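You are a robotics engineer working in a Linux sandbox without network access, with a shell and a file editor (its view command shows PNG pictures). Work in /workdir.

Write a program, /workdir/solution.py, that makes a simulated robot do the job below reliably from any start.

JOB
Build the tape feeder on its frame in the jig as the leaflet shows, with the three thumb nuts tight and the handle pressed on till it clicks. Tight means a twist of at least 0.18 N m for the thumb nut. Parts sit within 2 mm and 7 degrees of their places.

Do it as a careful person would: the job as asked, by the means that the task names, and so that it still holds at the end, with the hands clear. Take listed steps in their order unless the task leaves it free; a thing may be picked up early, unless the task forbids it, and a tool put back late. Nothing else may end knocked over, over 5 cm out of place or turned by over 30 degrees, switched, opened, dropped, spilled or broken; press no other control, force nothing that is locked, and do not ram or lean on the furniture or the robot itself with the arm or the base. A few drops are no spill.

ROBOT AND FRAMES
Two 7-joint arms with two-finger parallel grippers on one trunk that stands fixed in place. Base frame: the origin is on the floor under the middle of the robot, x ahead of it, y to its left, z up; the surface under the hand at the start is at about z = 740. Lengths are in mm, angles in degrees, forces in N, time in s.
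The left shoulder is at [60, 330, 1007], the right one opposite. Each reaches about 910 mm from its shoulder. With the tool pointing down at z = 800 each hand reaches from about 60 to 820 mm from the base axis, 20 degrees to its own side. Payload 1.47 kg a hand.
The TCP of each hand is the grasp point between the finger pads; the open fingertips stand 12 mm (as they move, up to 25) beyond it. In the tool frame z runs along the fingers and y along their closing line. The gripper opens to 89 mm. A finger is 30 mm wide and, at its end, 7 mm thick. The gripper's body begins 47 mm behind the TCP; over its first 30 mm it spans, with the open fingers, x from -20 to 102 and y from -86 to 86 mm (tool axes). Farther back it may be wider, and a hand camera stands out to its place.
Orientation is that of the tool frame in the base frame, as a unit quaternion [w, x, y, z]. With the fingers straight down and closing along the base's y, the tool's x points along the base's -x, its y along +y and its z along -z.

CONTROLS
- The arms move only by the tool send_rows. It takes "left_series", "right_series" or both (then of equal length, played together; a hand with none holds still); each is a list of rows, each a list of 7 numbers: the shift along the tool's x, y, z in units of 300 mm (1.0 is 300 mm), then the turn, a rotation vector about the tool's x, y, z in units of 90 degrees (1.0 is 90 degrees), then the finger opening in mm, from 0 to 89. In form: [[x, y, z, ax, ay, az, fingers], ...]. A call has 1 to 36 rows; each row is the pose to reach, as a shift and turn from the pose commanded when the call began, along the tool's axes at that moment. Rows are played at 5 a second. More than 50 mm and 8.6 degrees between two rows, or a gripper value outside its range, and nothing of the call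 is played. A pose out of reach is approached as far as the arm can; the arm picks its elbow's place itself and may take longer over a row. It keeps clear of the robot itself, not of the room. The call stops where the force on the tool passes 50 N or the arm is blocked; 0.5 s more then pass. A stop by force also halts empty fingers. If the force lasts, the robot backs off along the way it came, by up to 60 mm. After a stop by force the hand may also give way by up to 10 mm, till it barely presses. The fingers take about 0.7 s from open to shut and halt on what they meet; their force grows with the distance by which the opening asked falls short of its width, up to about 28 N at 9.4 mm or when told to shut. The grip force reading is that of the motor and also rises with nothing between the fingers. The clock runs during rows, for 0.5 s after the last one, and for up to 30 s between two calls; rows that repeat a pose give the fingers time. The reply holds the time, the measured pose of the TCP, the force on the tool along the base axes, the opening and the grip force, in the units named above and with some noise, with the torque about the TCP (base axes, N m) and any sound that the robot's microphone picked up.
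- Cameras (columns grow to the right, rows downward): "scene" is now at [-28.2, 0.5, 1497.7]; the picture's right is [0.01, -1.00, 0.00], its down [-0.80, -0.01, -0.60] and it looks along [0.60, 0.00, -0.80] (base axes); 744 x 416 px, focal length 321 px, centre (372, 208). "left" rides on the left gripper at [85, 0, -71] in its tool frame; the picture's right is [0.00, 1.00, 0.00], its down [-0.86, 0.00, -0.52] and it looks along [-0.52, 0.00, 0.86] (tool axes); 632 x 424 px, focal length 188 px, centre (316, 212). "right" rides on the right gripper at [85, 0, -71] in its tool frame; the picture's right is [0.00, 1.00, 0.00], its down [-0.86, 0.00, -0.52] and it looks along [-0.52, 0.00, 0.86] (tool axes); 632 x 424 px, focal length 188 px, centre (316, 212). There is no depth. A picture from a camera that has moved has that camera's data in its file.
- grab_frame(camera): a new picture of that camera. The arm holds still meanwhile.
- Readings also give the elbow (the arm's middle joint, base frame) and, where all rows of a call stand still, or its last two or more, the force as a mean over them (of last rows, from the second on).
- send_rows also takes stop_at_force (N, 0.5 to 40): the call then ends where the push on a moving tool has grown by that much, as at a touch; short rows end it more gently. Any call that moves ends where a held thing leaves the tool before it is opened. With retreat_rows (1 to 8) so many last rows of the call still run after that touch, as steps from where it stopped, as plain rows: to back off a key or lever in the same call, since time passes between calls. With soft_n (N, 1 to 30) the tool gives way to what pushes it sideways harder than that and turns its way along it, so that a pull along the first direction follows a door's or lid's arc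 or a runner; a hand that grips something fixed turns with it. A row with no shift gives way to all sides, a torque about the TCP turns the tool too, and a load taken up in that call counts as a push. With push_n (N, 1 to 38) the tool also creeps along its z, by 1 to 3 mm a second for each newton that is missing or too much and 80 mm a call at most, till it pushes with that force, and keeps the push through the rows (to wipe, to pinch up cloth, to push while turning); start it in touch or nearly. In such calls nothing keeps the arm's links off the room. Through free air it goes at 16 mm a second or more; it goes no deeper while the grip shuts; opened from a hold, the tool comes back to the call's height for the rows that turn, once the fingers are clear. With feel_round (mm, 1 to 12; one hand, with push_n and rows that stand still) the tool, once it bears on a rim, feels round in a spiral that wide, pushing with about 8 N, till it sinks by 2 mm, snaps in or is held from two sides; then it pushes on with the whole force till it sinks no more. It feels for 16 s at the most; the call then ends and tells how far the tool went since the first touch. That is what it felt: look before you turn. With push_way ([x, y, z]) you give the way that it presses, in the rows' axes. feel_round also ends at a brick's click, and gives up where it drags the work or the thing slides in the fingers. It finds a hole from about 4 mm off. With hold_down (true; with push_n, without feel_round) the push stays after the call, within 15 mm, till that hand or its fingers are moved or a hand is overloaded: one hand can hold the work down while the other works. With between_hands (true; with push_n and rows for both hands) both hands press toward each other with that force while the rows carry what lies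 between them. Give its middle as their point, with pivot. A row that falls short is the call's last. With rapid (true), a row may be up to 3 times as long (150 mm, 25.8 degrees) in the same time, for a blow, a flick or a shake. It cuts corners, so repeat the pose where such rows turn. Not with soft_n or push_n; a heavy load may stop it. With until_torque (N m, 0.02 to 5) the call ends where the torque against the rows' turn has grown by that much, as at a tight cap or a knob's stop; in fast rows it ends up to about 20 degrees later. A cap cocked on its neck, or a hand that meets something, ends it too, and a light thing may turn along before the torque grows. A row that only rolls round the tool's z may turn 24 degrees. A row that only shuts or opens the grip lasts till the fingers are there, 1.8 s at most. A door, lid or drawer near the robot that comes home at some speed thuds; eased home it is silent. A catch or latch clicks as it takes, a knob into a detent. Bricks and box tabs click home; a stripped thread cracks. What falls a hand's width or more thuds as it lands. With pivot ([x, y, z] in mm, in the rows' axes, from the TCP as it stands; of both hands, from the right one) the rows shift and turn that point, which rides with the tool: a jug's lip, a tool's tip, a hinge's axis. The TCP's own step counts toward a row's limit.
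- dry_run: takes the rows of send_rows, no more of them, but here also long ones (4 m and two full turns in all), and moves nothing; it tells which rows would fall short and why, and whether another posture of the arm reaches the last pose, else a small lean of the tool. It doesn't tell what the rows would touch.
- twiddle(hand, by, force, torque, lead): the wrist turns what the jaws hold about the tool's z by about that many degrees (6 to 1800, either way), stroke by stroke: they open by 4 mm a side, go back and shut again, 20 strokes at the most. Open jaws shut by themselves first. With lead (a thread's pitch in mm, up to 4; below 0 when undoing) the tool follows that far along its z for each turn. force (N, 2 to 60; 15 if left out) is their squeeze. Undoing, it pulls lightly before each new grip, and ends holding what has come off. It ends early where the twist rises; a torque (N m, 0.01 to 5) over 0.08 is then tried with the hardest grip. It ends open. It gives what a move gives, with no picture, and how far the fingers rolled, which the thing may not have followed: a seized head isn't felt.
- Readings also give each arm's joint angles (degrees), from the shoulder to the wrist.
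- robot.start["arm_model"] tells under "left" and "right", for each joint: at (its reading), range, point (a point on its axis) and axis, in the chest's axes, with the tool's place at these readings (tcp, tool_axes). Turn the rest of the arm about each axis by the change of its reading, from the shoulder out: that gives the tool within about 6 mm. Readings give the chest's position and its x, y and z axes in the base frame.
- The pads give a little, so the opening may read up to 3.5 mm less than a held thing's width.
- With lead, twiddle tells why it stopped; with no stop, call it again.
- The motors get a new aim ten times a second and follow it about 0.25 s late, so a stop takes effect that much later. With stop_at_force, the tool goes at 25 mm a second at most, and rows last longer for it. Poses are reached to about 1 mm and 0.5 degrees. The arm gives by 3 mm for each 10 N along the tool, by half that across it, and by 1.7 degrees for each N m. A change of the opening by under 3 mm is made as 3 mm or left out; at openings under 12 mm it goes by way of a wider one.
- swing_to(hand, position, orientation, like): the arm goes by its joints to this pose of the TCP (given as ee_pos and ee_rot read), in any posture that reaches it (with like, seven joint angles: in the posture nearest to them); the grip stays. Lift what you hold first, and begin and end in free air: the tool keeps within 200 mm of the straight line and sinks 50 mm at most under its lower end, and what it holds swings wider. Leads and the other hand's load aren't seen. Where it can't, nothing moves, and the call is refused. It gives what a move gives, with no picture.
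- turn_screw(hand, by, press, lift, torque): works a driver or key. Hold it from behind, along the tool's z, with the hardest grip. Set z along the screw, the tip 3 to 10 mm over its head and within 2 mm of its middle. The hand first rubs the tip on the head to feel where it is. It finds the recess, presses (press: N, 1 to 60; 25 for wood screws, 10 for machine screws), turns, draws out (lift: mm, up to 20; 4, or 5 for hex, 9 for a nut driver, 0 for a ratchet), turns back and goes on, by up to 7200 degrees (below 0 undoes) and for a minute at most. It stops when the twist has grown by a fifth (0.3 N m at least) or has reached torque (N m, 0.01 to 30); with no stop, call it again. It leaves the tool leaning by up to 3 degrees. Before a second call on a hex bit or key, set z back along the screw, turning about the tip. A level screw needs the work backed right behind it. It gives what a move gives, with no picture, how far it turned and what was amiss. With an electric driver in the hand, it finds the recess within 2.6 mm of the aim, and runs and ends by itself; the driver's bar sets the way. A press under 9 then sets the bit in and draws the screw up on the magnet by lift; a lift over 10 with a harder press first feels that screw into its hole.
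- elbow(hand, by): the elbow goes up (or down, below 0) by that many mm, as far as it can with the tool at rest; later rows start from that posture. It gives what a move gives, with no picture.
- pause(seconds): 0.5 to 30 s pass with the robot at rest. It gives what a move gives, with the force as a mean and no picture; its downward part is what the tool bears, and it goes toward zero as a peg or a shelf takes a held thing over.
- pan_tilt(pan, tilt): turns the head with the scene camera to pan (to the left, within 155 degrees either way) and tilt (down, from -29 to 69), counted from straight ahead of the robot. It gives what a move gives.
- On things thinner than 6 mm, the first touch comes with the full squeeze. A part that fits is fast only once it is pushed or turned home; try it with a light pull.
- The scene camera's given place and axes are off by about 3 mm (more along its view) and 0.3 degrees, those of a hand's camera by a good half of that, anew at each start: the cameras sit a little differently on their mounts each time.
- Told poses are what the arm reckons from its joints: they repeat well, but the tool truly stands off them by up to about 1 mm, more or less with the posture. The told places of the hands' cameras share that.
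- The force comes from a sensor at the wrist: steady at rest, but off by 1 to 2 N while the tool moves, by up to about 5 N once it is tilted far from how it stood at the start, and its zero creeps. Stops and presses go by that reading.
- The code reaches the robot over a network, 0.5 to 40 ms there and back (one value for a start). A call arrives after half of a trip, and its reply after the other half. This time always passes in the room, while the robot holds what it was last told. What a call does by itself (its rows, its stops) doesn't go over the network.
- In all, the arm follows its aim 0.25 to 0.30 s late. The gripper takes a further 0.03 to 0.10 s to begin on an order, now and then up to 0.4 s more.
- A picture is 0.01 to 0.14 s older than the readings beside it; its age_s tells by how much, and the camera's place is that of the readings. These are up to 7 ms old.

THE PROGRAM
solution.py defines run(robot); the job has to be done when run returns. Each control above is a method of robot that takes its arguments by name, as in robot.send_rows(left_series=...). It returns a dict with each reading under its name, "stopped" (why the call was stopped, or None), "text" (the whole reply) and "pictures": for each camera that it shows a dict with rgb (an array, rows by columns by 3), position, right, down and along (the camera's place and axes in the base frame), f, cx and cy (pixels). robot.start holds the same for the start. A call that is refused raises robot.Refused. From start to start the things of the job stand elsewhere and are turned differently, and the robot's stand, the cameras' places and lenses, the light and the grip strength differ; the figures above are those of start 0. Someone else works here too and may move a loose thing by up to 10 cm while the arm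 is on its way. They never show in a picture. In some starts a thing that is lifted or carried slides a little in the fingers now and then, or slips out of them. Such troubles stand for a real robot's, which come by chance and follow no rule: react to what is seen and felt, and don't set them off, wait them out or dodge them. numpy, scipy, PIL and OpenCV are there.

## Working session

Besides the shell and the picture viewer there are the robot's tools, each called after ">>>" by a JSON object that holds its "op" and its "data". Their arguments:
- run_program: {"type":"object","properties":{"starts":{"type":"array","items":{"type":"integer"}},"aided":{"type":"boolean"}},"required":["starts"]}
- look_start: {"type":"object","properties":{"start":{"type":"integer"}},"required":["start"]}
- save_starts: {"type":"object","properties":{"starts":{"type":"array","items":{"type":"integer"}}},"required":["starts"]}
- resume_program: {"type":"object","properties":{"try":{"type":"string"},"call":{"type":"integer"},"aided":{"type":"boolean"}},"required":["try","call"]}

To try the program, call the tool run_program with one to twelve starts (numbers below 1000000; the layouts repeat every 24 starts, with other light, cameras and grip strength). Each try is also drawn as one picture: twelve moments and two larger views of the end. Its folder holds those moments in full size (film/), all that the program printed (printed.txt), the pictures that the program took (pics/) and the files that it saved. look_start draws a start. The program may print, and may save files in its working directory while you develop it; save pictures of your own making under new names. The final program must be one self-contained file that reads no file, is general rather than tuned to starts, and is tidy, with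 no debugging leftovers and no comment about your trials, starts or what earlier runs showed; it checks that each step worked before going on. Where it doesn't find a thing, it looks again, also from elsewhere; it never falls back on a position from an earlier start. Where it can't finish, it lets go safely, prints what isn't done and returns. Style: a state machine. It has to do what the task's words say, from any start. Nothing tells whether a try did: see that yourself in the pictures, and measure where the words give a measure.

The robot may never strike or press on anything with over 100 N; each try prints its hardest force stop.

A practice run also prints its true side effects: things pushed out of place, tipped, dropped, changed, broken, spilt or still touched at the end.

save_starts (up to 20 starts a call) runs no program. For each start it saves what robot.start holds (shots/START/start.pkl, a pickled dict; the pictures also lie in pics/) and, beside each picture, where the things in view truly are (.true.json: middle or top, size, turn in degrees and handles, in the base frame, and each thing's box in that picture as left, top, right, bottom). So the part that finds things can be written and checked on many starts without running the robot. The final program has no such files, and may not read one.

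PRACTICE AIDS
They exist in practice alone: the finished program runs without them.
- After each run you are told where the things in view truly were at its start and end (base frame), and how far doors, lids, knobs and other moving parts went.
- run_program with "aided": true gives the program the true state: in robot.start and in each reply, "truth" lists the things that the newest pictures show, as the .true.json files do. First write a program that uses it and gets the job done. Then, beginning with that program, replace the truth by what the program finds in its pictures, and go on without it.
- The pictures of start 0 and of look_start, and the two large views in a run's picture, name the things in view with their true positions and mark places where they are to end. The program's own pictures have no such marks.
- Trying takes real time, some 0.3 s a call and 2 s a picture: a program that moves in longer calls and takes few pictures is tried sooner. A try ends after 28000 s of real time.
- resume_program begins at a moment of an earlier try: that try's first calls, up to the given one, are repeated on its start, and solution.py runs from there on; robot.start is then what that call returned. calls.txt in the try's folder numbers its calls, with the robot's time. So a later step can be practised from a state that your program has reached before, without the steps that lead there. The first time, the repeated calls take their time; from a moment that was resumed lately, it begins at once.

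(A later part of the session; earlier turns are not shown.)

```bash
cd /workdir && cat src/30_arm.py src/40_plan.py
```

```text
# ---------------------------------------------------------------- arms

TOOL_IN_HAND = np.diag([-1.0, 1.0, -1.0, 1.0])
SHOULDER = np.array([60.0, 330.0, 1007.0])
ARM_SPAN = 642.0                # from the shoulder to the wrist's centre, at the most
WRIST_OFFSET, HAND_LENGTH = 76.0, 247.0
STRAIGHT_ELBOW = 23.0           # the fourth joint's angle when the arm is straight
FULL_OPEN = 89.0


class Setback(Exception):
    """Something went other than planned; the state machine takes stock and tries again."""


def raised(stance, by):
    return stance + [0, 0, by, 0, 0, 0]


def backed(stance, by):
    """The stance moved up as far as that goes along the pads."""
    return stance + [*pose_of(0, 0, 0, stance[3], 0, stance[5])[:3, 2] * by, 0, 0, 0]


def distinct(*stances):
    """The stances after the first, but for those that repeat the one before."""
    return [stance for before, stance in itertools.pairwise(stances) if abs(stance - before).max() > 0.01]


class Arm:
    def __init__(self, robot, side):
        self.robot, self.side = robot, side
        self.sign = 1 if side == "left" else -1
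        self.shoulder = SHOULDER * [1, self.sign, 1]
        self.home = np.array([340.0, 560.0 * self.sign, 950.0, 180.0, 0.0, 0.0])
        self.mount = None           # where the camera truly is, from its told place
        self.frame = None           # where the frame is, as this arm reckons
        self.heard = ""
        self.lately = None          # where the hand was just before its last call ended
        self.read(robot.start)
        self.opening = min(self.width, FULL_OPEN)
        self.resync()

    def read(self, reply):
        w, x, y, z = reply[self.side + "_ee_rot"]
        tool = np.eye(4)
        tool[:3, :3] = Rotation.from_quat([x, y, z, w]).as_matrix()
        tool[:3, 3] = reply[self.side + "_ee_pos"]
        self.pose = tool @ TOOL_IN_HAND
        self.force = np.array(reply[self.side + "_force"], float)
        self.torque = np.array(reply[self.side + "_wrist_torque"], float)
        self.width = reply[self.side + "_gripper_width"]
        self.joints = reply[self.side + "_joint angles"]
        self.stop = reply.get("stopped") or ""
        self.heard += str(reply.get("heard", ""))

    def resync(self):
        """Takes the measured pose for the commanded one."""
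        self.aim = self.pose.copy()
        position = self.pose[:3, 3]
        rough = self.bearing(position) + 180 + self.sign * self.joints[6]
        self.stance = np.array([*position, rough + wrap(yaw_of(self.pose) - rough), *tilt_and_roll(self.pose)])

    def bearing(self, point):
        return math.degrees(math.atan2(point[1] - self.shoulder[1], point[0] - self.shoulder[0]))

    def stance_of(self, pose):
        """The stance of a pose, with the yaw that lies within the wrist's range."""
        middle = self.bearing(pose[:3, 3]) + 180
        return np.array([*pose[:3, 3], middle + wrap(yaw_of(pose) - middle), *tilt_and_roll(pose)])

    def wrist_turn(self, stance):
        return abs(stance[3] - self.bearing(stance) - 180)

    def slack(self, stance):
        """How much farther the arm could stretch from a stance."""
        pose = pose_of(*stance)
        line = apply(pose, [0, 0, HAND_LENGTH]) - self.shoulder
        along = line @ pose[:3, 2]
        return ARM_SPAN - math.hypot(math.sqrt(line @ line - along ** 2) - WRIST_OFFSET, along)

    def within_reach(self, stance, slack=0):
        inward = np.r_[self.shoulder[:2] - stance[:2], 0, 0, 0, 0]
        nearer = (stance + share * inward for share in np.arange(0, 0.5, 0.01))
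        return next((near for near in nearer if self.slack(near) > slack), stance)

    def rows(self, stances):
        origin = inverse(self.aim @ TOOL_IN_HAND)
        rows = []
        for stance in stances:
            step = origin @ pose_of(*stance) @ TOOL_IN_HAND
            turn = Rotation.from_matrix(step[:3, :3]).as_rotvec(degrees=True)
            rows.append([*(step[:3, 3] / 300).tolist(), *(turn / 90).tolist(), float(self.opening)])
        return {self.side + "_series": rows}

    def play(self, stances, **options):
        """Plays one row for each stance; tells whether the call was stopped."""
        self.read(self.robot.send_rows(**self.rows(stances), **options))
        last = np.argmin([np.linalg.norm(stance[:3] - self.pose[:3, 3]) for stance in stances])
        self.lately = np.array(stances[max(0, last - 2 * bool(self.stop))][:2])
        self.stance = np.array(stances[-1], float)
        self.aim = pose_of(*self.stance)
        fell_short = np.linalg.norm(self.pose[:3, 3] - self.stance[:3]) > 4 and np.linalg.norm(self.force) < 6
        if self.stop or fell_short:
            self.resync()
        return bool(self.stop)

    def move(self, *goals, step=40.0, mend=lambda stance: stance):
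        """Goes through free air by way of the given stances; `mend` may alter those between them."""
        path, at = [], self.stance
        for goal in goals:
            change = goal - at
            count = math.ceil(max(np.linalg.norm(change[:3]) / step, abs(change[3:]).sum() / 8.3))
            path += [self.within_reach(mend(at + change * i / count)) for i in range(1, count)] + [goal] * 2
            at = goal
        while path:
            count = sum(1 for _ in itertools.takewhile(lambda s: abs(s[3] - self.stance[3]) < 170, path[:36]))
            piece, path = path[:count], path[count:]
            if self.play(piece) or np.linalg.norm(self.pose[:3, 3] - piece[-1][:3]) > 6:
                raise Setback(f"the {self.side} arm did not get through: {self.stop}")
            # Rows count from the commanded pose, which the scattered readings tell best on average.
            self.aim = self.aim @ twist(0.35 * twist_of(inverse(self.aim) @ self.pose))

    def touch(self, goal, force, step):
        """Goes straight toward a stance till it touches; tells whether it did."""
        count = min(36, max(1, math.ceil(np.linalg.norm((goal - self.stance)[:3]) / step)))
        return self.play(np.linspace(self.stance, goal, count + 1)[1:], stop_at_force=force)

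    def lower(self, by, force, step):
        return self.touch(raised(self.stance, -by), force, step)

    def lift_elbow(self):
        """Brings the elbow up again where it has drifted aside, which would run a joint to its end."""
        if abs(self.joints[2]) > 20 and abs(self.joints[5]) > 12:
            self.read(self.robot.elbow(hand=self.side, by=300))

    def unlock_elbow(self):
        """Swings the arm back from a stretch at which its elbow has gone past straight."""
        if self.joints[3] < STRAIGHT_ELBOW + 4:
            tool = pose_of(*self.within_reach(raised(self.stance, 55), 25)) @ TOOL_IN_HAND
            x, y, z, w = Rotation.from_matrix(tool[:3, :3]).as_quat().tolist()
            like = [*self.joints[:3], STRAIGHT_ELBOW + 30, *self.joints[4:]]
            self.read(self.robot.swing_to(hand=self.side, position=tool[:3, 3].tolist(), orientation=[w, x, y, z],
                                          like=like))
            self.resync()

    def feel_round(self, radius, force):
        """Slides what is held round in a spiral, pressing down, till it sinks."""
        down = -(self.aim @ TOOL_IN_HAND)[2, :3]
        self.play([self.stance] * 3, push_n=force, push_way=down.tolist(), feel_round=radius)
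        self.resync()

    def fingers(self, opening):
        self.opening = min(opening, FULL_OPEN)
        self.play([self.stance] * 3)

    def grip(self, width, tolerance=3.0):
        """Shuts the fingers; tells whether they hold something of that width."""
        self.opening = 0
        for _ in range(3):
            before = self.width
            self.play([self.stance])
            if self.width < width + 1.5 or abs(self.width - before) < 0.3:
                break
        return self.width > 3 and abs(self.width - width) < tolerance

    def look(self, screens=()):
        picture = self.robot.grab_frame(camera=self.side)["pictures"][self.side]
        hand = Body(hand_shape(round(self.width), whole=False), self.pose)
        return View(picture, np.eye(4) if self.mount is None else self.mount, hand, screens)


# ---------------------------------------------------------------- planning a transfer

TILTS = (0, 20, 33, 45)
SPARE_AT_PICK = 9.0             # how much wider than a part the fingers come down


@dataclass
class Transfer:
    """One arm takes a part at one stance and leaves it at another."""
    cost: float
    arm: Arm
    grip: Grip
    spare: float
    pick: np.ndarray
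    drop: np.ndarray
    start: np.ndarray           # the part's poses once it is gripped, and when it is left
    goal: np.ndarray


def holds(kind, tilts):
    """The ways to hold a part, the best first: (cost, grip, the hand's pose in the part's axes)."""
    ways = []
    for grip, tilt, flip in itertools.product(kind.grips, tilts, (0, 180) if kind.period else (0,)):
        anchor = 8.5 + tilt / 10 if tilt else 0.0       # leaning pads hold with their lower corner
        depth = grip.depth + (15 - anchor) * math.sin(math.radians(tilt))
        for slide in (0,) if tilt else grip.slides:
            pose = pose_of(grip.x, 0, depth, grip.yaw) @ pose_of(slide, 0, 0, flip, tilt)
            ways.append((grip.cost + tilt / 6 + abs(slide) / 10, grip,
                         pose @ pose_of(-anchor, 0, finger_reach(grip.width))))
    return sorted(ways, key=lambda way: way[0])


def clearance(body, obstacles, within=25.0):
    return min((body.gap(other, within) for other in obstacles
                if apart(other.pose, body.pose) < other.reach + body.reach + within), default=within)


def best_stance(arm, kind, pose, hold, hand, obstacles, room, liking):
    """The best (cost, stance) for a hold on a part at `pose`, among the part's turns that are all one."""
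    options = []
    for turn in np.arange(0, 360, kind.period or 15):
        stance = arm.stance_of(pose @ pose_of(0, 0, 0, turn) @ hold)
        slack, wrist = min(arm.slack(stance), arm.slack(raised(stance, 70))), arm.wrist_turn(stance)
        if slack > 0 and wrist < (70 if stance[4] > 1 else 160):
            options.append((max(0, 15 - slack) / 10 + (wrist / 120) ** 2 + liking(stance), stance))
    best = math.inf, None
    for cost, stance in sorted(options, key=lambda option: option[0]):
        if cost >= best[0]:
            break
        gap = clearance(Body(hand, pose_of(*stance)), obstacles)
        cost += max(0, room + 4 - gap) ** 2 / 6
        if gap > room and cost < best[0]:
            best = cost, stance
    return best


def plan_transfer(arms, thing, goal, obstacles, tilts=TILTS, liking=lambda stance: 0, skew=0):
    """The best way to bring a thing to `goal` in one hold, or None; shutting may turn it by `skew`."""
    best, kind = None, thing.kind
    start, spare = thing.pose @ pose_of(0, 0, 0, skew), SPARE_AT_PICK + 0.8 * abs(skew)
    for (cost, grip, hold), arm in itertools.product(holds(kind, tilts), arms):
        if best and cost >= best.cost:
            break
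        to_drop, drop = best_stance(arm, kind, goal, hold, hand_shape(grip.width, grip.spare), obstacles,
                                    0.3, liking)
        if drop is None:
            continue
        to_pick, pick = best_stance(arm, kind, start, hold, hand_shape(grip.width, spare), obstacles,
                                    2.0, lambda stance: abs(stance[3] - drop[3]) / 180)
        cost += to_drop + to_pick
        if pick is not None and (best is None or cost < best.cost):
            best = Transfer(cost, arm, grip, spare, pick, drop, start, goal)
    return best


def spots(near):
    """Places in the middle of the bench, the nearest to those poses first."""
    grid = np.array(list(itertools.product(range(360, 760, 30), range(-420, 421, 30))))
    return sorted(grid, key=lambda spot: sum(np.sum((spot - pose[:2, 3]) ** 2) for pose in near))


def free_places(thing, obstacles, near):
    """Poses on the bench where a thing stands well clear of all else."""
    for spot in spots(near):
        for turn in (0, 45, -45, 90, -90) if thing.kind.period else (0,):
            body = Body(thing.shape, pose_of(*spot, BENCH_Z, yaw_of(thing.pose) + turn))
            if clearance(body, obstacles, 30) >= 30:
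                yield body.pose


def plan_relay(arms, thing, goal, obstacles):
    """A transfer to a free place on the bench from where an upright hand brings the thing to `goal`."""
    places = (place for place in free_places(thing, obstacles, (thing.pose, goal))
              if plan_transfer(arms, Thing(thing.kind, place), goal, obstacles, (0,)))
    tries = itertools.tee(itertools.islice(places, 80), 5)
    for skew, places in zip((0, 12, -12, 24, -24), tries):
        for place in places:
            transfer = plan_transfer(arms, thing, place, obstacles, (*TILTS, 57), skew=skew)
            if transfer:
                return transfer
    return None


# ---------------------------------------------------------------- planning to right a fallen part

RELEASES = np.array([pose_of(0, 0, 0, 0, tilt, roll) for tilt in range(-30, 77, 5) for roll in range(-60, 61, 10)
                     if lean_of(pose_of(0, 0, 0, 0, tilt, roll)) < 76])
RELEASE_UPS = RELEASES[:, 2, :3]
WOBBLES = np.array([np.eye(3), *Rotation.from_rotvec(0.16 * np.r_[np.eye(3), -np.eye(3)]).as_matrix()])
SPARE_AT_RELEASE = 7.0


@cache
def hand_depths(width):
    """How far the hand extends under its TCP in each of the releases."""
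    return -(hand_shape(width, SPARE_AT_RELEASE).wire @ RELEASE_UPS.T).min(0)


def pinches(thing, random, count=4000):
    """Draws ways to take a part between two opposite faces that are not too flat: (cost, width, the hand's pose)."""
    prisms = [prism for prism in thing.shape.prisms if prism.high > prism.low]
    for _ in range(count):
        prism = prisms[random.integers(len(prisms))]
        centre, height = prism.outline.mean(0), prism.high - prism.low
        first, second = np.roll(prism.outline - centre, random.integers(len(prism.outline)), 0)[:2]
        half, breadth = np.r_[(first + second) / 2, 0], np.linalg.norm(second - first)
        axes = np.array([half, [*(second - first) / 2, 0], [0, 0, height / 2]])
        if random.random() < 0.25:
            axes = np.array([axes[2], 0.8 * axes[0], 0.8 * np.cross(half, [0, 0, 1]) if len(prism.outline) > 4
                             else axes[1]])
        shares = random.uniform(-0.8, 0.8, 2)
        point = np.r_[centre, prism.low + height / 2] + shares @ axes[1:]
        width, *sizes = 2 * np.linalg.norm(axes, axis=1)
        x, y, slope = thing.pose[:3, :3] @ axes[0] * random.choice((-2, 2)) / width
        if not 4 < width < 72 or abs(slope) > 0.65:
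            continue
        tilt, across, along = random.uniform((-30, -13, 2), (57, 13, 16))
        roll = np.clip(math.degrees(math.asin(slope)), -25, 25)
        pose = pose_of(*apply(thing.pose, point), math.degrees(math.atan2(-x, y)), tilt, roll)
        margin = min(along, 15 - abs(across), max(sizes * (1 - abs(shares)) / 2), 7)
        cost = 8 / margin + 6 / max(sizes) + 5 * abs(slope) + abs(tilt) / 15 \
            + np.linalg.norm(point - thing.shape.middle) / 15
        yield cost, round(width), pose @ pose_of(across, 0, finger_reach(width) - along)


def best_release(thing, width, held):
    """How to lean a hand so that the part, held so, most surely ends upright: (cost, the hand's pose over the bench)."""
    ups = RELEASE_UPS @ held[:3, :3]
    uprightness = np.r_[ups[None], thing.shape.settle(ups @ WOBBLES)][..., 2]
    leans = np.degrees(np.arccos(np.clip(abs(uprightness) if thing.kind.reversible else uprightness, -1, 1)))
    depths = -(apply(held, thing.shape.wire) @ RELEASE_UPS.T).min(0)
    falls = np.maximum(hand_depths(width) + 1 - depths, 0)
    costs = (8 * (leans[1:] > 15) + leans[1:] / 12).mean(0) + leans[0] / 18 + falls / 3 \
        + 2 * (1 - RELEASE_UPS[:, 2]) + 2 * abs(RELEASE_UPS[:, 1])
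    best = costs.argmin()
    return costs[best], pose_of(0, 0, BENCH_Z + depths[best] + falls[best]) @ RELEASES[best]


def plan_rescue(arms, thing, goal, obstacles, random):
    """A transfer that takes a part as it lies and stands it as upright as it can on a free place, or None."""
    ways, best = [], None
    for cost, width, pose in pinches(thing, random):
        hand = Body(hand_shape(width), pose)
        if hand.lowest > BENCH_Z + 1.5 and hand.gap(thing, 2) > -1.5:
            to_release, release = best_release(thing, width, inverse(pose) @ thing.pose)
            ways.append((cost + to_release + random.random(), width, pose, release))
    for (cost, width, pose, release), arm in itertools.product(sorted(ways, key=lambda way: way[0]), arms):
        if best and cost >= best.cost:
            break
        pick = arm.stance_of(pose)
        if min(arm.slack(pick), arm.slack(raised(pick, 70))) <= 0 \
                or arm.wrist_turn(pick) > (100 if lean_of(pose) > 21 else 160):
            continue
        for spare in (10.0, 5.0):
            gap = clearance(Body(hand_shape(width, spare), pose), obstacles, 4)
            total = cost + (4 - gap) ** 2 / 4 + 10 / spare - 1 + (arm.wrist_turn(pick) / 120) ** 2
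            descent = (Body(hand_shape(width + spare), pose_of(*backed(pick, by))) for by in (0, 7, 14))
            if gap > -2.5 and (best is None or total < best.cost) and all(hand.gap(thing, 2) > 1 for hand in descent):
                best = Transfer(total, arm, Grip(width, 0, spare=SPARE_AT_RELEASE), spare, pick,
                                arm.stance_of(release), thing.pose, goal)
    return best and with_free_place(best, thing, obstacles)


def with_free_place(transfer, thing, obstacles):
    """Moves a rescue's end to a free place; a hand that leans far does so across the arm's plane."""
    arm, (height, _, *leans) = transfer.arm, transfer.drop[2:]
    held, hand = inverse(pose_of(*transfer.pick)) @ thing.pose, hand_shape(transfer.grip.width, SPARE_AT_RELEASE)
    x, y, z = pose_of(0, 0, 0, 0, *leans)[:3, 2]
    turns = [wrap(side - math.degrees(math.atan2(y, x))) for side in (-90, 90)] if z < 0.9 else range(-105, 106, 15)
    for spot in spots((thing.pose, transfer.goal)):
        yaws = [arm.bearing(spot) + 180 + turn for turn in turns if abs(turn) < 110]
        for yaw in sorted(yaws, key=lambda yaw: abs(yaw - transfer.pick[3])):
            drop = np.array([*spot, height, yaw, *leans])
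            pose = pose_of(*drop)
            if 40 < arm.slack(drop) < 270 and clearance(Body(thing.shape, pose @ held), obstacles, 35) >= 35 \
                    and clearance(Body(hand, pose), obstacles) > 15:
                return replace(transfer, drop=drop, goal=pose @ held)
    return None
```

```bash
cd /workdir && sed -n 1,330p src/50_job.py
```

```text
# ---------------------------------------------------------------- the state machine

TRAVEL_Z = BENCH_Z + 90         # of an empty hand's TCP
CARRY_HEIGHTS = (60, 38)        # of a carried part over the bench: near the jig, and away from it
SURVEYS = (((365, 420, 920, 180, 0), (545, 420, 920, 180, 0), (710, 400, 890, 180, 25),
            (710, 140, 890, 180, 25), (545, 140, 920, 180, 0), (365, 140, 920, 180, 0)),
           ((330, 520, 900, 180, 0), (470, 520, 900, 180, 0), (620, 500, 890, 180, 20),
            (740, 280, 900, 180, 35), (620, 280, 890, 180, 10), (620, 30, 890, 180, 15),
            (470, 30, 900, 180, 0), (470, 280, 900, 180, 0), (330, 280, 900, 180, 0), (330, 30, 900, 180, 0)))
SEEK_RADIUS, LEAST_FALLEN_SCORE = 110, 0.9
INSERTIONS = {NUT: (3, 0.8, 7), HANDLE: (5, 1.5, 10)}   # force, mm a row, and how high it may stay
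PLAIN_INSERTION = (5, 1.5, 2.5)
NUT_LEAD, THREAD_TURNS, STROKE_SPARE = 0.8, 10, 8.0
SEATING_TORQUE, TIGHTENING_TORQUE, PROVING_TORQUE = 0.12, 0.3, 0.22
PRESS_FORCES = (22, 32, 40)
ATTEMPTS_PER_STEP = 24


class State(Enum):
    ORIENT = auto()
    SURVEY = auto()
    PLAN = auto()
    INSPECT = auto()
    GRASP = auto()
    CARRY = auto()
    SET_DOWN = auto()
    ALIGN = auto()
    INSERT = auto()
    SCREW = auto()
    PRESS = auto()
    CHECK = auto()
    RECOVER = auto()
    SEEK = auto()
    LEAVE = auto()
    END = auto()


ATTEMPT_STATES = (State.SURVEY, State.INSPECT, State.RECOVER, State.SEEK)


class Job:
    def __init__(self, robot):
        self.robot = robot
        self.arms = [Arm(robot, side) for side in ("left", "right")]
        self.todo = list(LEAFLET)
        self.frame = self.leaflet = self.bench = None
        self.loose, self.fitted = [], []
        self.part = self.transfer = None
        self.held = self.gripped = None         # the part's pose in the hand's axes: now, and at first
        self.held_width = 0.0
        self.spot = None                        # where to seek the part, once the fingers have been at it
        self.fastened = False
        self.attempts = self.surveys = 0
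        self.random = np.random.default_rng(0)

    def run(self):
        state = State.ORIENT
        while state is not State.END:
            self.attempts += state in ATTEMPT_STATES
            if self.attempts > ATTEMPTS_PER_STEP:
                state = State.LEAVE
            try:
                state = getattr(self, state.name.lower())()
            except (Setback, self.robot.Refused) as trouble:
                print(f"{state.name}: {trouble}")
                state = State.END if state is State.LEAVE else State.RECOVER
        print("not done: " + ", ".join(step.kind.name for step in self.todo) if self.todo else "done")

    # ---- what is known

    @property
    def step(self):
        return self.todo[0]

    @property
    def arm(self):
        return self.transfer.arm

    @property
    def seat(self):
        return self.frame.pose @ self.step.seat

    @property
    def screens(self):
        return (self.leaflet,) if self.leaflet else ()

    @property
    def porch(self):
        """The x up to which a hand may turn and go sideways, clear of the leaflet."""
        return self.leaflet.pose[0, 3] - 175 if self.leaflet else math.inf

    def obstacles(self, but=None):
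        things = [thing for thing in self.fitted + self.loose if thing is not but]
        return [self.frame, Body(JIG, self.frame.pose), *self.screens, *things]

    def missing(self, kind):
        """How many parts of that kind are still to be fitted and not known to lie anywhere."""
        return sum(step.kind is kind for step in self.todo) - sum(thing.kind is kind for thing in self.loose)

    def over_seat(self, pose):
        return pose[2, 3] - self.seat[2, 3]

    def on_pins(self, pose):
        """Whether the part, at that pose, is on the pins of its seat, however far down."""
        seat = pose_of(0, 0, self.over_seat(pose)) @ self.seat
        turn = 15 if self.step.kind in (NUT, HANDLE) else 6
        return self.over_seat(pose) < self.step.entry + 1 and self.step.kind.alike(seat, pose, 4, turn)

    def bare_bench(self):
        area = self.bench.copy()
        for body in self.obstacles():
            area &= Grid.outside(body, 2)
        return area

    def search(self, views):
        """Looks in the views for the missing parts, as they stand on the bench."""
        area = self.bare_bench()
        kinds = dict.fromkeys(step.kind for step in self.todo if self.missing(step.kind) > 0)
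        things = [thing for kind in kinds for thing in detect(kind, views, area)]
        for thing in sorted(things, key=lambda thing: -thing.score):
            if self.missing(thing.kind) > 0 and clearance(thing, self.loose) > -4:
                self.loose.append(thing)

    def update(self, view):
        """Checks the loose parts that a view shows well, and looks for those that have left their places."""
        for thing in list(self.loose):
            spot = apply(thing.pose, thing.kind.patch[:3])
            if thing is self.part or view.shows_well(spot, 0.5 * thing.kind.patch[3]):
                self.loose.remove(thing)
                again = match(thing.kind, view, spot[:2], 7)
                if again and again.score > thing.kind.least:
                    self.loose.append(again)
        self.search([view])

    # ---- moving about

    def make_room(self, arm):
        for other in self.arms:
            if other is not arm and np.linalg.norm(other.stance - other.home) > 20:
                self.go(other, other.home)

    def travel(self, arm, goal):
        self.make_room(arm)
        self.go(arm, goal)

    def route(self, arm, start, end):
        """The corners of a way across; near the leaflet it leads only straight toward it or away from it."""
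        far = np.linalg.norm(end - start) > 30
        porches = [np.r_[self.porch, stance[1:]] for stance in (start, end) if far and stance[0] > self.porch]
        return [arm.within_reach(stance) for stance in (start, *porches, end)]

    def go(self, arm, goal):
        """Takes an empty hand up, across and down."""
        start, end = (raised(stance, max(0, TRAVEL_Z - stance[2])) for stance in (arm.stance, goal))
        arm.move(*distinct(arm.stance, *self.route(arm, start, end), goal))
        arm.lift_elbow()

    def approach(self, start, end):
        """The stance from which to go to `end`, so that little of the way leads over the jig."""
        def risk(one, two):
            points = apply(inverse(self.frame.pose), np.linspace(one, two, 30)[:, :3]) * [1, 1, 0]
            return np.linalg.norm((two - one)[:2]) * (1 + 4 * JIG.encloses(points, 20).mean())

        corners = [end + [length * math.cos(way), length * math.sin(way), 0, 0, 0, 0]
                   for way in np.radians(range(0, 360, 30)) for length in (0, 60, 90, 120, 150)]
        return min((corner for corner in corners if corner[0] < self.porch and self.arm.slack(corner) > 0),
                   key=lambda corner: risk(start, corner) + risk(corner, end), default=end)

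    def bring(self, stance):
        """Carries the part to over that stance: low over the bench, and higher near the jig."""
        arm, jig = self.arm, Body(JIG, self.frame.pose)

        def lifted(stance):
            part = Body(self.part.shape, pose_of(*stance) @ self.held)
            sunk = raised(stance, BENCH_Z - part.lowest)
            gap = jig.gap(Body(self.part.shape, pose_of(*sunk) @ self.held), 70)
            return raised(sunk, np.interp(gap, (25, 70), CARRY_HEIGHTS))

        end = lifted(np.r_[stance[:4], self.transfer.pick[4:]])
        start = np.maximum(lifted(arm.stance), arm.stance)
        corners = [*self.route(arm, start, self.approach(start, end)), end]
        way = distinct(arm.stance, start, *map(lifted, corners[1:]))
        arm.move(*way, step=30, mend=lambda stance: lifted(stance) if any(stance[:2] != start[:2]) else stance)

    def let_go(self, spare=None):
        arm = self.arm
        arm.fingers(self.held_width + (spare or self.transfer.grip.spare))
        self.held = None
        arm.move(backed(arm.stance, 24), step=8)

    def check_hold(self):
        if self.arm.width < self.held_width - 3 or "left the tool" in self.arm.stop:
            self.held = None
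            raise Setback(f"the {self.part.kind.name} has slipped out")

    # ---- finding the frame and the parts

    def orient(self):
        for arm in self.arms:
            arm.opening = FULL_OPEN
            arm.lift_elbow()
            self.go(arm, arm.home)
        for pan, tilt in ((0, 50), (10, 58), (-10, 44)):
            self.robot.pan_tilt(pan=pan, tilt=tilt)
            picture = self.robot.grab_frame(camera="scene")["pictures"]["scene"]
            jig, self.leaflet, self.bench = read_bench(View(picture))
            if jig is not None:
                for arm in self.arms:
                    self.find_frame(arm, jig)
                return State.SURVEY
        raise Setback("the jig is not to be seen")

    def find_frame(self, arm, jig):
        """Looks at the frame from three sides, which also tells how the camera sits on its mount."""
        arm.mount, sightings = None, []
        spot = jig[:3, 3] + [0, 80 * arm.sign, 85]
        for yaw in (180, 180 - 90 * arm.sign, 180 + 90 * arm.sign):
            self.travel(arm, arm.within_reach(arm.stance_of(pose_of(*spot, yaw))))
            view = arm.look()
            if sightings:
                first = sightings[0][1]
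                seen = match(FRAME, view, apply(first, FRAME.patch[:3])[:2], 8, [yaw_of(first)], PLATE_Z)
            else:
                yaws = [yaw_of(jig) + flip + turn for flip in (0, 180) for turn in np.arange(-6, 6.1, 1.5)]
                seen = match(FRAME, view, jig[:2, 3], 30, yaws, PLATE_Z)
            if not seen or refine(seen, [view], (3, 3, 3, 0.6, 0.6, 1), reaches=FAR_REACHES) < FRAME.least:
                raise Setback("the frame is not to be seen in the jig")
            sightings.append((view, seen.pose))
        first = sightings[0][1]
        arm.mount, arm.frame = calibrate(sightings, pose_of(*first[:2, 3], PLATE_Z, yaw_of(first)))
        self.frame = Thing(FRAME, arm.frame)

    def survey(self):
        """Looks over the whole bench with the hands' cameras, from other places each time."""
        kind, views = self.step.kind, []
        for arm in sorted(self.arms, key=lambda arm: -np.linalg.norm(arm.stance - arm.home)):
            arm.opening = FULL_OPEN
            for stance in SURVEYS[self.surveys % 2]:
                self.travel(arm, np.r_[stance, 0.0] * [1, arm.sign, 1, 1, 1, 1])
                views.append(arm.look(self.screens))
        self.surveys += 1
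        before, self.loose = [thing.pose for thing in self.loose if thing is not self.part], []
        self.search(views)
        astray = [thing for thing in self.loose if thing.kind is kind and self.part
                  and all(apart(thing.pose, pose) > 15 for pose in before)]
        if self.missing(kind) and not astray:
            thing = Hunt(kind, views, self.obstacles(), self.bench).run(Grid.cells[self.bench])[0]
            astray = [thing] if thing.score > 0.7 * LEAST_FALLEN_SCORE else []
        if astray:
            self.part, self.spot = astray[0], astray[0].pose[:2, 3]
            return State.SEEK
        return State.PLAN

    def seek(self):
        """Looks from three sides for the part, however it lies, round the spot where it was last."""
        kind, views = self.step.kind, []
        x, y = min(self.spot[0], self.porch), self.spot[1]
        arm = max(self.arms, key=lambda arm: arm.sign * y + 0.4 * np.linalg.norm(arm.stance[:2] - arm.home[:2]))
        arm.opening = FULL_OPEN
        yaws = [arm.bearing((x, y)) + 180 + turn for turn in (-90, 0, 90)]
        for yaw in yaws if arm.stance[3] < yaws[1] else reversed(yaws):
            self.travel(arm, arm.within_reach(np.array([x, y, TRAVEL_Z, yaw, 0, 0])))
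            views.append(arm.look(self.screens))
        self.loose = [thing for thing in self.loose if thing is not self.part]
        near = self.bench & (np.linalg.norm(Grid.cells - self.spot, axis=2) < SEEK_RADIUS + kind.shape.radius)
        guesses = [pose_of(0, 0, height) @ self.seat for height in (0, 5)]
        guesses += [thing.pose for thing in detect(kind, views, near & self.bare_bench())]
        thing = Hunt(kind, views, self.obstacles(), self.bench).run(Grid.cells[near], guesses)[0]
        return self.take_up(thing) if thing.score > LEAST_FALLEN_SCORE else State.SURVEY

    def take_up(self, thing):
        """Goes on with a part that has been found again: on its seat, upright on the bench, or fallen."""
        kind = thing.kind
        if kind.reversible and lean_of(thing.pose) > 90:
            thing.pose = thing.pose @ pose_of(0, 0, kind.shape.box[1][2], 0, 180)
        pose = thing.pose
        if self.on_pins(pose):
            if self.over_seat(pose) < 2.5 and (self.fastened or kind not in (NUT, HANDLE)):
                return self.accept()
            thing = Thing(kind, pose_of(0, 0, self.over_seat(pose)) @ self.seat)
        elif lean_of(pose) < 8 and pose[2, 3] < BENCH_Z + 3:
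            self.loose.append(Thing(kind, pose_of(*pose[:2, 3], BENCH_Z, yaw_of(pose))))
            self.choose(self.loose[-1:])
            return State.INSPECT
        self.loose.append(thing)
        self.choose([thing])
        return State.GRASP

    # ---- bringing a part

    def plan(self):
        if not self.todo:
            return State.LEAVE
        parts = [thing for thing in self.loose if thing.kind is self.step.kind]
        if not parts:
            return State.SURVEY
        self.choose(parts)
        return State.INSPECT

    def choose(self, parts):
        """Plans the transfer of one of the parts: to its seat, or else to a place from where that works."""
        def liking(stance):
            """The camera is to see the frame, not the bench beyond its ends."""
            return max(0, abs(apply(inverse(self.frame.pose) @ pose_of(*stance), [-60, 0, 0])[0]) - 130) / 30

        direct = partial(plan_transfer, tilts=(0,) if self.step.kind is NUT else TILTS, liking=liking)
        rescue = partial(plan_rescue, random=self.random)
        self.part, self.spot = parts[0], parts[0].pose[:2, 3]
        for planner in (rescue,) if self.part.fallen else (direct, plan_relay, rescue):
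            options = [(planner(self.arms, part, self.seat, self.obstacles(part)), part) for part in parts]
            options = [option for option in options if option[0]]
            if options:
                self.transfer, self.part = min(options, key=lambda option: option[0].cost)
                self.spot = self.part.pose[:2, 3]
                return
        raise Setback(f"there is no way to take the {self.step.kind.name}")

    def inspect(self):
        """Looks at the part from just over it, and from higher up if it has gone."""
        arm, kind, expected = self.arm, self.step.kind, self.part.pose
        arm.opening = FULL_OPEN
        for height in (62, 160):
            self.travel(arm, arm.within_reach(raised(self.transfer.pick, height)))
            self.update(arm.look(self.screens))
            near = [thing for thing in self.loose if thing.kind is kind and apart(thing.pose, expected) < 25]
            if near and height < 100:
                self.choose(near)
                return State.GRASP
```

```bash
cd /workdir && sed -n 331,570p src/50_job.py; cat dev/hook.py dev/drop.py
```

```text
            if not self.missing(kind):
                print(f"the {kind.name} has been moved")
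                return State.PLAN
        return State.SEEK

    def grasp(self):
        arm, transfer, part = self.arm, self.transfer, self.part
        arm.opening = min(transfer.grip.width + transfer.spare, FULL_OPEN)
        self.travel(arm, backed(transfer.pick, 28))
        if arm.touch(transfer.pick, 6, 3.5) and not (part.fallen and arm.stance[2] < transfer.pick[2] + 4):
            raise Setback(f"the fingers met something on the way to the {part.kind.name}")
        level = pose_of(*part.pose[:3, 3])
        if refine(Body(part.shape, part.pose), [arm.look()], (1.5, 1.5, 0.01, 0.01, 0.01, 2), level) \
                < 0.7 * part.kind.least:
            raise Setback(f"the {part.kind.name} is not between the fingers")
        if not arm.grip(transfer.grip.width, 8 if part.fallen else 3):
            raise Setback(f"the fingers missed the {part.kind.name}")
        part.pose = level @ pose_of(0, 0, 0, wrap(yaw_of(arm.pose) - transfer.pick[3])) @ inverse(level) @ transfer.start
        part.score = refine(part, [arm.look()], (2, 2, 0.01, 0.01, 0.01, part.kind.play), level)
        self.loose.remove(part)
        self.held = self.gripped = inverse(arm.pose) @ part.pose
        self.held_width = arm.width
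        return State.INSERT if self.on_pins(part.pose) else State.CARRY

    def carry(self):
        self.spot = None
        if self.arm.lower(-12, 12, 4):
            self.check_hold()
            raise Setback(f"the {self.part.kind.name} is caught")
        self.bring(self.transfer.drop)
        self.check_hold()
        return State.ALIGN if self.on_pins(self.transfer.goal) else State.SET_DOWN

    def set_down(self):
        """Stands the part on the bench, and has another look at it."""
        arm, drop = self.arm, self.transfer.drop
        arm.move(raised(drop, 45), raised(drop, 15), step=15)
        arm.lower(24, 3, 1.2)
        self.let_go()
        arm.move(raised(arm.stance, 40) * [1, 1, 1, 1, 0, 0], step=10)
        self.spot = self.transfer.goal[:2, 3]
        return State.SEEK

    # ---- fitting a part

    def track(self, view):
        """Finds how the part now sits between the fingers."""
        arm, part = self.arm, self.part
        start = arm.pose @ self.gripped
        axes = pose_of(*apply(arm.pose, [0, 0, -18]), yaw_of(arm.pose))
        trials = []
        for sunk in (0, 3, 6, 9):
            part.pose = pose_of(0, 0, -sunk) @ start
            score = refine(part, [view], (0.3, 0.4, 3, 0.2, 1.5 if part.kind.period else 0.3, part.kind.play), axes)
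            trials.append((score - 0.01 * sunk, part.pose))
        part.score, part.pose = max(trials, key=lambda trial: trial[0])
        self.held = inverse(arm.pose) @ part.pose

    def stance_for(self, goal):
        """The stance that puts the held part at `goal`, or at a turn of it that is all one."""
        turn = yaw_of(inverse(goal) @ self.arm.pose @ self.held)
        period = self.part.kind.period
        turn = period * round(turn / period) if period else turn
        return self.arm.stance_of(goal @ pose_of(0, 0, 0, turn) @ inverse(self.held))

    def seat_in(self, view, part):
        """The seat's pose as this view shows it, with the part in the way."""
        frame = Thing(FRAME, self.arm.frame)
        screens = [thing for thing in (*self.fitted, part) if not thing.clear]
        refine(frame, [view], (1, 1, 0.6, 0.15, 0.15, 0.3), self.seat, screens)
        return frame.pose @ self.step.seat

    def align(self):
        """Brings the part just over its pins, by two looks at both."""
        arm, entry = self.arm, self.step.entry
        for height in (entry + 8, entry + 4):
            view = arm.look()
            self.track(view)
            arm.move(raised(self.stance_for(self.seat_in(view, self.part)), height), step=10)
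            self.check_hold()
        return State.INSERT

    def insert(self):
        """Lowers the part over its pins, giving way to what pushes it aside."""
        arm, kind = self.arm, self.step.kind
        force, pace, enough = INSERTIONS.get(kind, PLAIN_INSERTION)
        arm.heard, rest = "", arm.force
        for attempt in range(5):
            touched = arm.lower(max(0, self.over_seat(arm.aim @ self.held)) + 1.5, force + attempt, pace)
            self.check_hold()
            push = arm.force - rest
            if touched and self.over_seat(arm.pose @ self.held) > enough:
                self.track(arm.look())
            if not touched or self.over_seat(arm.pose @ self.held) <= enough:
                break
            if attempt == 1:
                arm.feel_round(3, 8)
            else:
                arm.move(arm.stance + [*(0.15 * push[:2]), 0.5, 0, 0, 0])
        else:
            if self.over_seat(arm.pose @ self.held) < self.step.entry - 4:
                self.held = None
            raise Setback(f"the {kind.name} does not go down on its seat")
        if kind is NUT:
            return State.SCREW
        self.let_go()
        return State.PRESS if kind is HANDLE else State.CHECK

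    def free_sweep(self, stance):
        """The yaws, to either side of a stance's, between which open fingers can roll untouched."""
        hand, ends = hand_shape(NUT.grips[0].width, STROKE_SPARE), []
        for way in (5, -5):
            trials = (stance + [0, 0, 0, turn, 0, 0] for turn in range(way, 18 * way, way))
            free = itertools.takewhile(lambda trial: self.arm.wrist_turn(trial) < 135 and clearance(
                Body(hand, pose_of(*trial)), self.obstacles()) > 2, trials)
            ends.append([stance, *free][-1][3])
        return ends

    def stroke(self, hub, first, last, step, torque):
        """Takes a new grip on the nut and turns it clockwise; tells whether it resisted with that torque."""
        arm, width = self.arm, NUT.grips[0].width
        offset = np.zeros(3) if self.held is None else self.held[:3, 3] * [1, 1, 0]

        def roll(to, level, lead, step):
            start = arm.stance[3]
            yaws = np.linspace(start, to, 1 + math.ceil(abs(to - start) / step))
            return [np.r_[apply(pose_of(*hub[:2], level + lead * (yaw - start) / 360, yaw), -offset), yaw, 0, 0]
                    for yaw in yaws]

        if self.held is None:
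            arm.opening = width + STROKE_SPARE
            rows = roll(first, hub[2], 0, 22)
        else:
            rows = roll(first, arm.stance[2], 0, 22)
        self.held = None
        if arm.play(rows):
            raise Setback(f"the hand was stopped at the nut: {arm.stop}")
        if not arm.grip(width):
            raise Setback("the fingers missed the thumb nut")
        arm.play(roll(last, arm.stance[2], NUT_LEAD, step), until_torque=torque)
        return "torque grew" in arm.stop

    def screw(self):
        """Runs the nut down stroke by stroke, tightens it, and proves that it is tight."""
        arm, grip = self.arm, NUT.grips[0]
        level = self.seat[2, 3] + grip.depth + 2 + finger_reach(grip.width)
        hub = np.r_[(arm.pose @ self.held)[:2, 3], level, arm.stance[3], 0, 0]
        first, last = self.free_sweep(hub)
        near = max(last, first - 60)
        for _ in range(math.ceil(THREAD_TURNS * 360 / max(first - last, 45))):
            if self.stroke(hub, first, last, 22, SEATING_TORQUE):
                self.stroke(hub, first, near, 4, TIGHTENING_TORQUE)
                if self.stroke(hub, first, near, 4, PROVING_TORQUE):
                    self.fastened = True
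                    self.let_go(STROKE_SPARE)
                    return State.CHECK
        raise Setback("the thumb nut does not get tight")

    def press(self):
        """Presses on the handle with shut fingers, harder each time, till it clicks."""
        arm = self.arm
        arm.fingers(0)
        above = arm.stance
        top = self.seat[2, 3] + HANDLE.shape.box[1][2] + finger_reach(0)
        for force in PRESS_FORCES:
            arm.lower(arm.stance[2] - top + 26, force, 1.2)
            self.fastened = self.fastened or "snap" in arm.heard
            if self.fastened:
                break
        arm.move(above, step=8)
        if not self.fastened:
            raise Setback("the handle did not click")
        return State.CHECK

    def check(self):
        """Makes sure, by a look, that the part is down on its seat."""
        arm, kind = self.arm, self.step.kind
        arm.move(raised(arm.stance, 26))
        arm.fingers(FULL_OPEN)
        view = arm.look()
        seat = self.seat_in(view, Thing(kind, self.seat))
        part, screens = Thing(kind, seat), [thing for thing in self.fitted if not thing.clear]
        part.score = refine(part, [view], (0.3, 0.3, 3, 1, 1, 2), screens=screens)
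        if part.score < 0.75 * kind.least or not kind.alike(seat, part.pose, 3, 6):
            raise Setback(f"the {kind.name} is not seen on its seat")
        return self.accept()

    def accept(self):
        print(f"{self.step.kind.name} fitted")
        self.fitted.append(Thing(self.step.kind, self.seat))
        self.todo.pop(0)
        self.part = self.spot = None
        self.attempts, self.fastened = 0, False
        return State.PLAN

    # ---- setbacks and the end

    def recover(self):
        """Tries again with a part that is still held, every other time by way of the bench; else seeks it."""
        if any(arm.frame is None for arm in self.arms):
            return State.ORIENT
        arm = max(self.arms, key=lambda arm: np.linalg.norm(arm.stance - arm.home))
        arm.unlock_elbow()
        arm.lift_elbow()
        if self.part is None:
            return State.PLAN
        if self.held is not None and arm.width > self.held_width - 3:
            if self.attempts % 2:
                self.transfer = replace(self.transfer, drop=self.transfer.pick, goal=self.transfer.start)
            return State.CARRY
        self.held = None
        if self.spot is None:
            self.spot = arm.lately
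        if arm.opening == 0:
            arm.fingers(arm.width + 6)
        self.go(arm, raised(arm.stance, max(0, TRAVEL_Z - arm.stance[2])))
        return State.SEEK

    def leave(self):
        """Lays down what is still held, and takes both hands clear."""
        if self.held is not None:
            with suppress(Setback):
                self.bring(self.transfer.pick)
            self.arm.lower(80, 4, 2.2)
            self.let_go()
        for arm in self.arms:
            if arm.opening == 0:
                arm.fingers(arm.width + 6)
            arm.unlock_elbow()
            self.go(arm, arm.home)
        return State.END


def run(robot):
    Job(robot).run()


# ======== development only
import pickle, traceback
_LOG=[]; _OUT=open('trace.txt','w')
def _t(*a): print(*a,file=_OUT,flush=True)
def _f(v,n=1): return '['+' '.join(f'{x:.{n}f}' for x in np.ravel(v))+']'
def _six(p): return _f(np.r_[p[:3,3],Rotation.from_matrix(p[:3,:3]).as_rotvec(degrees=True)],2)
class _Robot:
    def __init__(s,r): s.r=r; s.start=r.start; s.Refused=r.Refused; s.n=0; s.job=None; s.time=0; s.truth=None
    def __getattr__(s,name):
        def call(**kw):
            rep=getattr(s.r,name)(**kw); s.n+=1; s.time=rep.get('time_s',s.time)
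            if name=='grab_frame':
                a=[a for a in s.job.arms if a.side==kw['camera']]
                _LOG.append((s.state,kw['camera'],a[0].pose if a else None,a[0].width if a else None,rep['pictures'][kw['camera']],dict(n=s.n,step=len(LEAFLET)-len(s.job.todo),held=s.job.held,mount=a[0].mount if a else None,frame=s.job.frame.pose if s.job.frame else None,truth=rep.get('truth'),spot=s.job.spot,loose=[(t.kind.name,t.pose) for t in s.job.loose if t is not s.job.part])))
                s.truth=rep.get('truth')
                _t(f'  {s.n} pic {len(_LOG)-1} {kw["camera"]}')
            else:
                side=kw.get('hand') or ('left' if 'left_series' in kw else 'right')
                o={k:v for k,v in kw.items() if 'series' not in k}; rows=kw.get(side+'_series',[])
                known=[k for k in rep if not k.startswith(('left_','right_','left j','right j','stopped','stopped in')) and k not in('stopped','text','time_s','truth','pictures','chest position','chest axes','head pan, tilt')]
                if name=='twiddle': _t('   TEXT',[l[:400] for l in rep['text'].split('\n') if not l.startswith(('left_','right_','chest','head','time','left j','right j'))])
                if side+'_ee_pos' in rep: _t(f'  {s.n} t{s.time:.0f} {name if name!="send_rows" else len(rows)} {side[0]} {o or ""} p{_f(rep[side+"_ee_pos"])} F{_f(rep[side+"_force"])} T{_f(rep[side+"_wrist_torque"],2)} w{rep[side+"_gripper_width"]}/{rep[side+"_grip_force"]} j7 {rep[side+"_joint angles"][6]}',('TOUCH' if 'changed by as much' in (rep['stopped'] or '') else 'TORQUE' if 'torque grew' in (rep['stopped'] or '') else (rep['stopped'] or '')[:260]),name!='elbow' and {k:rep[k] for k in known} or '')
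            return rep
        return call
_LAST=[None,0]; _refine=refine; _locate=Hunt.run; _JOB=[]
def refine(body,*a,**k):
    r=_refine(body,*a,**k); _LAST[:]=body,r; return r
def locate(self,*a,**k):
    T=_locate(self,*a,**k); kind=self.kind
    _t('  located',' ; '.join(f'{_f(apply(t.pose,(t.shape.box[0]+t.shape.box[1])/2),0)} lean{lean_of(t.pose):.0f} s{t.score:.2f}' for t in T[:2]),_f(T[0].parts,2))
    tr=getattr(_JOB[0].robot,'truth',None)
    if tr:
        tr=[t for t in (tr['things'] if isinstance(tr,dict) else tr) if kind.name in t['name']]
        if tr: t=min(tr,key=lambda t:np.linalg.norm(np.array(t['centre'][:2])-T[0].pose[:2,3])); _t('  TRUE',_f(t['centre'],0),t.get('tilt'))
    return T
Hunt.run=locate
def _wrap(name):
    f=getattr(Job,name)
    def g(self,*a,**k):
        if name.upper() in State.__members__:
            self.robot.state=name; _t(name.upper(),self.step.kind.name if self.todo else '')
        before=self.held
        try: r=f(self,*a,**k)
        except Setback as e:
            if name.upper() in State.__members__: _t('  !! SETBACK',str(e)[:110],f'(last fit {_LAST[1]:.2f} z{_LAST[0].pose[2,3]:.1f})')
            raise
        if name=='choose': t=self.transfer; _t('  plan',t.arm.side,f'cost {t.cost:.1f} w{t.grip.width}',_f(t.pick),_f(t.drop),'part',_f(self.part.pose[:2,3]),f'{yaw_of(self.part.pose):.1f} score {self.part.score:.2f}')
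        if name=='survey': _t('  found',[(t.kind.name[:5],*map(round,t.pose[:2,3]),round(float(t.score),2)) for t in self.loose])
        if name=='find_frame': _t('  mount',_six(a[0].mount),'frame',_six(self.frame.pose))
        if name=='grasp': _t('  held',_six(self.held),f'score {self.part.score:.2f} moved',_six(inverse(self.transfer.start)@self.part.pose))
        if name=='track': _t('  track',_f(self.held[:3,3]-self.gripped[:3,3],1),_f(twist_of(self.held@inverse(self.gripped))[3:],1),f'score {self.part.score:.2f}')
        if name=='seat_in': _t('  seat',_six(inverse(self.seat)@r))
        if name=='free_sweep': _t('  sweep',_f(r))
        if name=='stance_for': _t('  goal',_f(r,2))
        if name=='check': _t('  checked',_six(inverse(self.fitted[-1].pose)@_LAST[0].pose),f'score {_LAST[1]:.2f}')
        return r
    setattr(Job,name,g)
for _n in [s.name.lower() for s in State if s is not State.END]+['choose','find_frame','track','seat_in','stance_for','free_sweep']: _wrap(_n)
def run(robot):
    r=_Robot(robot); job=r.job=Job(r); _JOB.append(job)
    try:
        if 'PREPARE' in globals(): PREPARE(job)
        job.run()
    except Exception: _t(traceback.format_exc()); raise
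    finally:
        pickle.dump(_LOG,open('log.pkl','wb')); K=[l for l in _LOG if l[0]=='seek' or l[1]=='scene']
        for i in range(0,len(K),45): pickle.dump(K[i:i+45],open(f'seek{i//45}.pkl','wb'))


def PREPARE(job):
    rng=np.random.default_rng(int(abs(job.arms[0].pose[0,3]*1000+job.robot.start['pictures']['scene']['f']*977))%100000); done=set(); play=Arm.play
    chosen=set(rng.choice(np.arange(1,16),DROPS,replace=False).tolist())
    def p(arm,stances,**o):
        n=len(job.todo)
        if job.robot.state=='carry' and n in chosen and n not in done and len(stances)>5 and not o and arm is job.arm:
            done.add(n)
            near=[i for i,s in enumerate(stances) if i>1 and FRAME.shape.encloses(apply(inverse(job.frame.pose),[*s[:2],760]),8)]
            k=rng.choice(near[:-1]) if len(near)>2 and rng.random()<0.5 else rng.integers(2,len(stances)-1)
            if rng.random()<WILD and not job.part.clear and stances[k][0]<720 and not (near and k>=near[0]):
                play(arm,stances[:k+1]); job.robot.state='x'; s0=arm.stance.copy(); s=raised(s0,25); s[3]=arm.bearing(s)+180+(90 if s[3]>arm.bearing(s)+180 else -90)
                s1=s.copy(); s1[4]=rng.choice([35,50,70]); arm.move(s,s1); arm.fingers(arm.width+8); arm.move(raised(s,10)); arm.fingers(0); job.robot.state='carry'
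            else:
                st=list(stances[:k+1])+[stances[min(k+1,len(stances)-1)]]; rows=arm.rows(st)
                for r in rows[arm.side+'_series'][-3:]: r[6]=min(89.,arm.width+7)
                arm.read(job.robot.send_rows(**rows)); arm.resync(); arm.fingers(0); arm.lately=stances[k][:2]
            raise Setback('TEST DROP')
        return play(arm,stances,**o)
    Arm.play=p
```

```bash
cd /workdir && ls; ls tries 2>/dev/null | tail -5; cat dev/tr.py; cat dev/sm.py; cat dev/ed.py
```

```text
dev
layouts.py
mk.sh
pics
runs
shots
solution.py
src
src_bak_019
src_bak_025
start0
v1.png
v2.png
"""compact trace: tr.py run [from-part] [to-part]"""
import sys,re
L=open(f'/workdir/runs/{sys.argv[1]}/trace.txt').read().split('\n'); on=len(sys.argv)<3; out=''; state=''; g=''
for l in L:
    if len(sys.argv)>2 and l.startswith('PLAN '+sys.argv[2]): on=True
    if len(sys.argv)>3 and l.startswith('PLAN '+sys.argv[3]): break
    if not on: continue
    if re.match('[A-Z_]+ ',l):
        state=l.split()[0]
        if state in('PLAN','RECOVER','SURVEY','SET_DOWN','SCREW','PRESS','SEEK','LEAVE'): out+='\n'+l+':'
        continue
    l=l.strip()
    m=re.match(r'(\d+) t\d+ (\S+) (\w) (\{.*?\})? ?p\[(.*?)\] (F\[.*?\]) (T\[.*?\]) (w\S+) j7 (\S+) ?(.*)',l)
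    if m:
        if state=='SCREW' and m[4]: out+='.'
        if m[10].strip() or (m[4] and state not in('GRASP','SCREW','CARRY','SEEK','INSPECT','SURVEY','RECOVER','ORIENT','LEAVE')) or state in('PRESS',): out+=f" |#{m[1]} z{m[5].split()[2]} {m[6]} {m[10].strip()}"+(f" {m[7]} {m[8]} j{m[9]}" if state=='SCREW' else '')
    elif l.startswith('plan'):
        if state!='PLAN': w=l.split(); out+=f" {w[1]} {w[4]} tilt{w[9][:-1]}>{w[14][:-1]} s{w[-1]}"
    elif l.startswith('held'): out+=' grip s'+l.split('score ')[1].split()[0]+' mv'+str([float(x) for x in l.split('moved [')[1][:-1].split()][:2])
    elif l.startswith('track'): out+=' tr'+l[6:].replace(' score ','s')
    elif l.startswith('seat'): out+=' st['+' '.join(l[6:-1].split()[i] for i in(0,1,2,5))+']'
    elif l.startswith('goal'): g=l[6:-1].split()[2]
    elif ' pic ' in l: pass
    else: out+=' '+l
    if state=='INSERT' and m and m[4]: out+=f'(goal {g})'
print(out)
"""short summary of runs: sm.py NNN"""
import sys,glob,re
for d in sorted(glob.glob(f'/workdir/runs/{sys.argv[1]}*')):
    out=''; st=''; part=''; last=None; t=0
    for l in open(d+'/trace.txt'):
        l=l.rstrip()
        m=re.match(r'  \d+ t(\d+)',l)
        if m: t=m[1]; n=l.split()[0]
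        if re.match('[A-Z_]+ ',l+' ') and not l.startswith(' '): st,_,part=l.partition(' ')
        add=''
        if 'SETBACK' in l: add=f'#{n} {st}!'+l.split('SETBACK')[1].replace(' did not get through: stopped in row','').replace('the ','')[:(60 if 'TEST' not in l else 10)].split('(')[0]+(l[l.rfind('('):] if st in('CHECK','GRASP') else '')
        elif l.startswith('  located'): loc=[float(x) for x in l[11:l.index(']')].split()]; add=l[10:].split(' ; ')[0]+(' /'+l.split(' ; ')[1].split('] ')[1].split(' [')[0] if len(sys.argv)>2 else '')
        elif l.startswith('  TRUE'): w=l.replace('[',' ').replace(']',' ').split(); e=sum((float(a)-b)**2 for a,b in zip(w[1:4],loc))**.5; add=f'T{w[4]}'+(f'@{w[1:4]}'.replace("'",'') if e>4 else '')
        elif l.startswith('SURVEY') and part!='white gear' : add=st
        elif l.startswith('  plan') and st=='SEEK': w=l.split(); add=f'{w[4]} {w[9][:-2]},{w[10][:-3]}>{w[15][:-2]},{w[16][:-3]}'.replace('-0,','0,').replace(',-0','').replace(',0','')
        elif l.startswith(('Traceback','  File')) or 'Error' in l: add=l
        if add:
            if part!=last: out+=f'\n  {part}:'; last=part
            out+=' '+add
    P=open(d+'/printed.txt').read().strip().split('\n')
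    print(d.split('/')[-1],f't{t}',P[-1][:60],out)
import os
os.chdir('/workdir')
H,M,V,FA,A,P,J=('src/'+n+'.py' for n in('00_head','10_models','20_vision','25_fallen','30_arm','40_plan','50_job'))
def sub(f,a,b):
    s=open(f).read(); assert s.count(a)==1,(f,s.count(a),a); open(f,'w').write(s.replace(a,b))
def between(f,a,z,b):
    """replace from the start of a up to (not including) z"""
    s=open(f).read(); assert s.count(a)==1,(f,s.count(a),a); i=s.index(a); k=s.index(z,i+1) if z else len(s); open(f,'w').write(s[:i]+b+s[k:])
```

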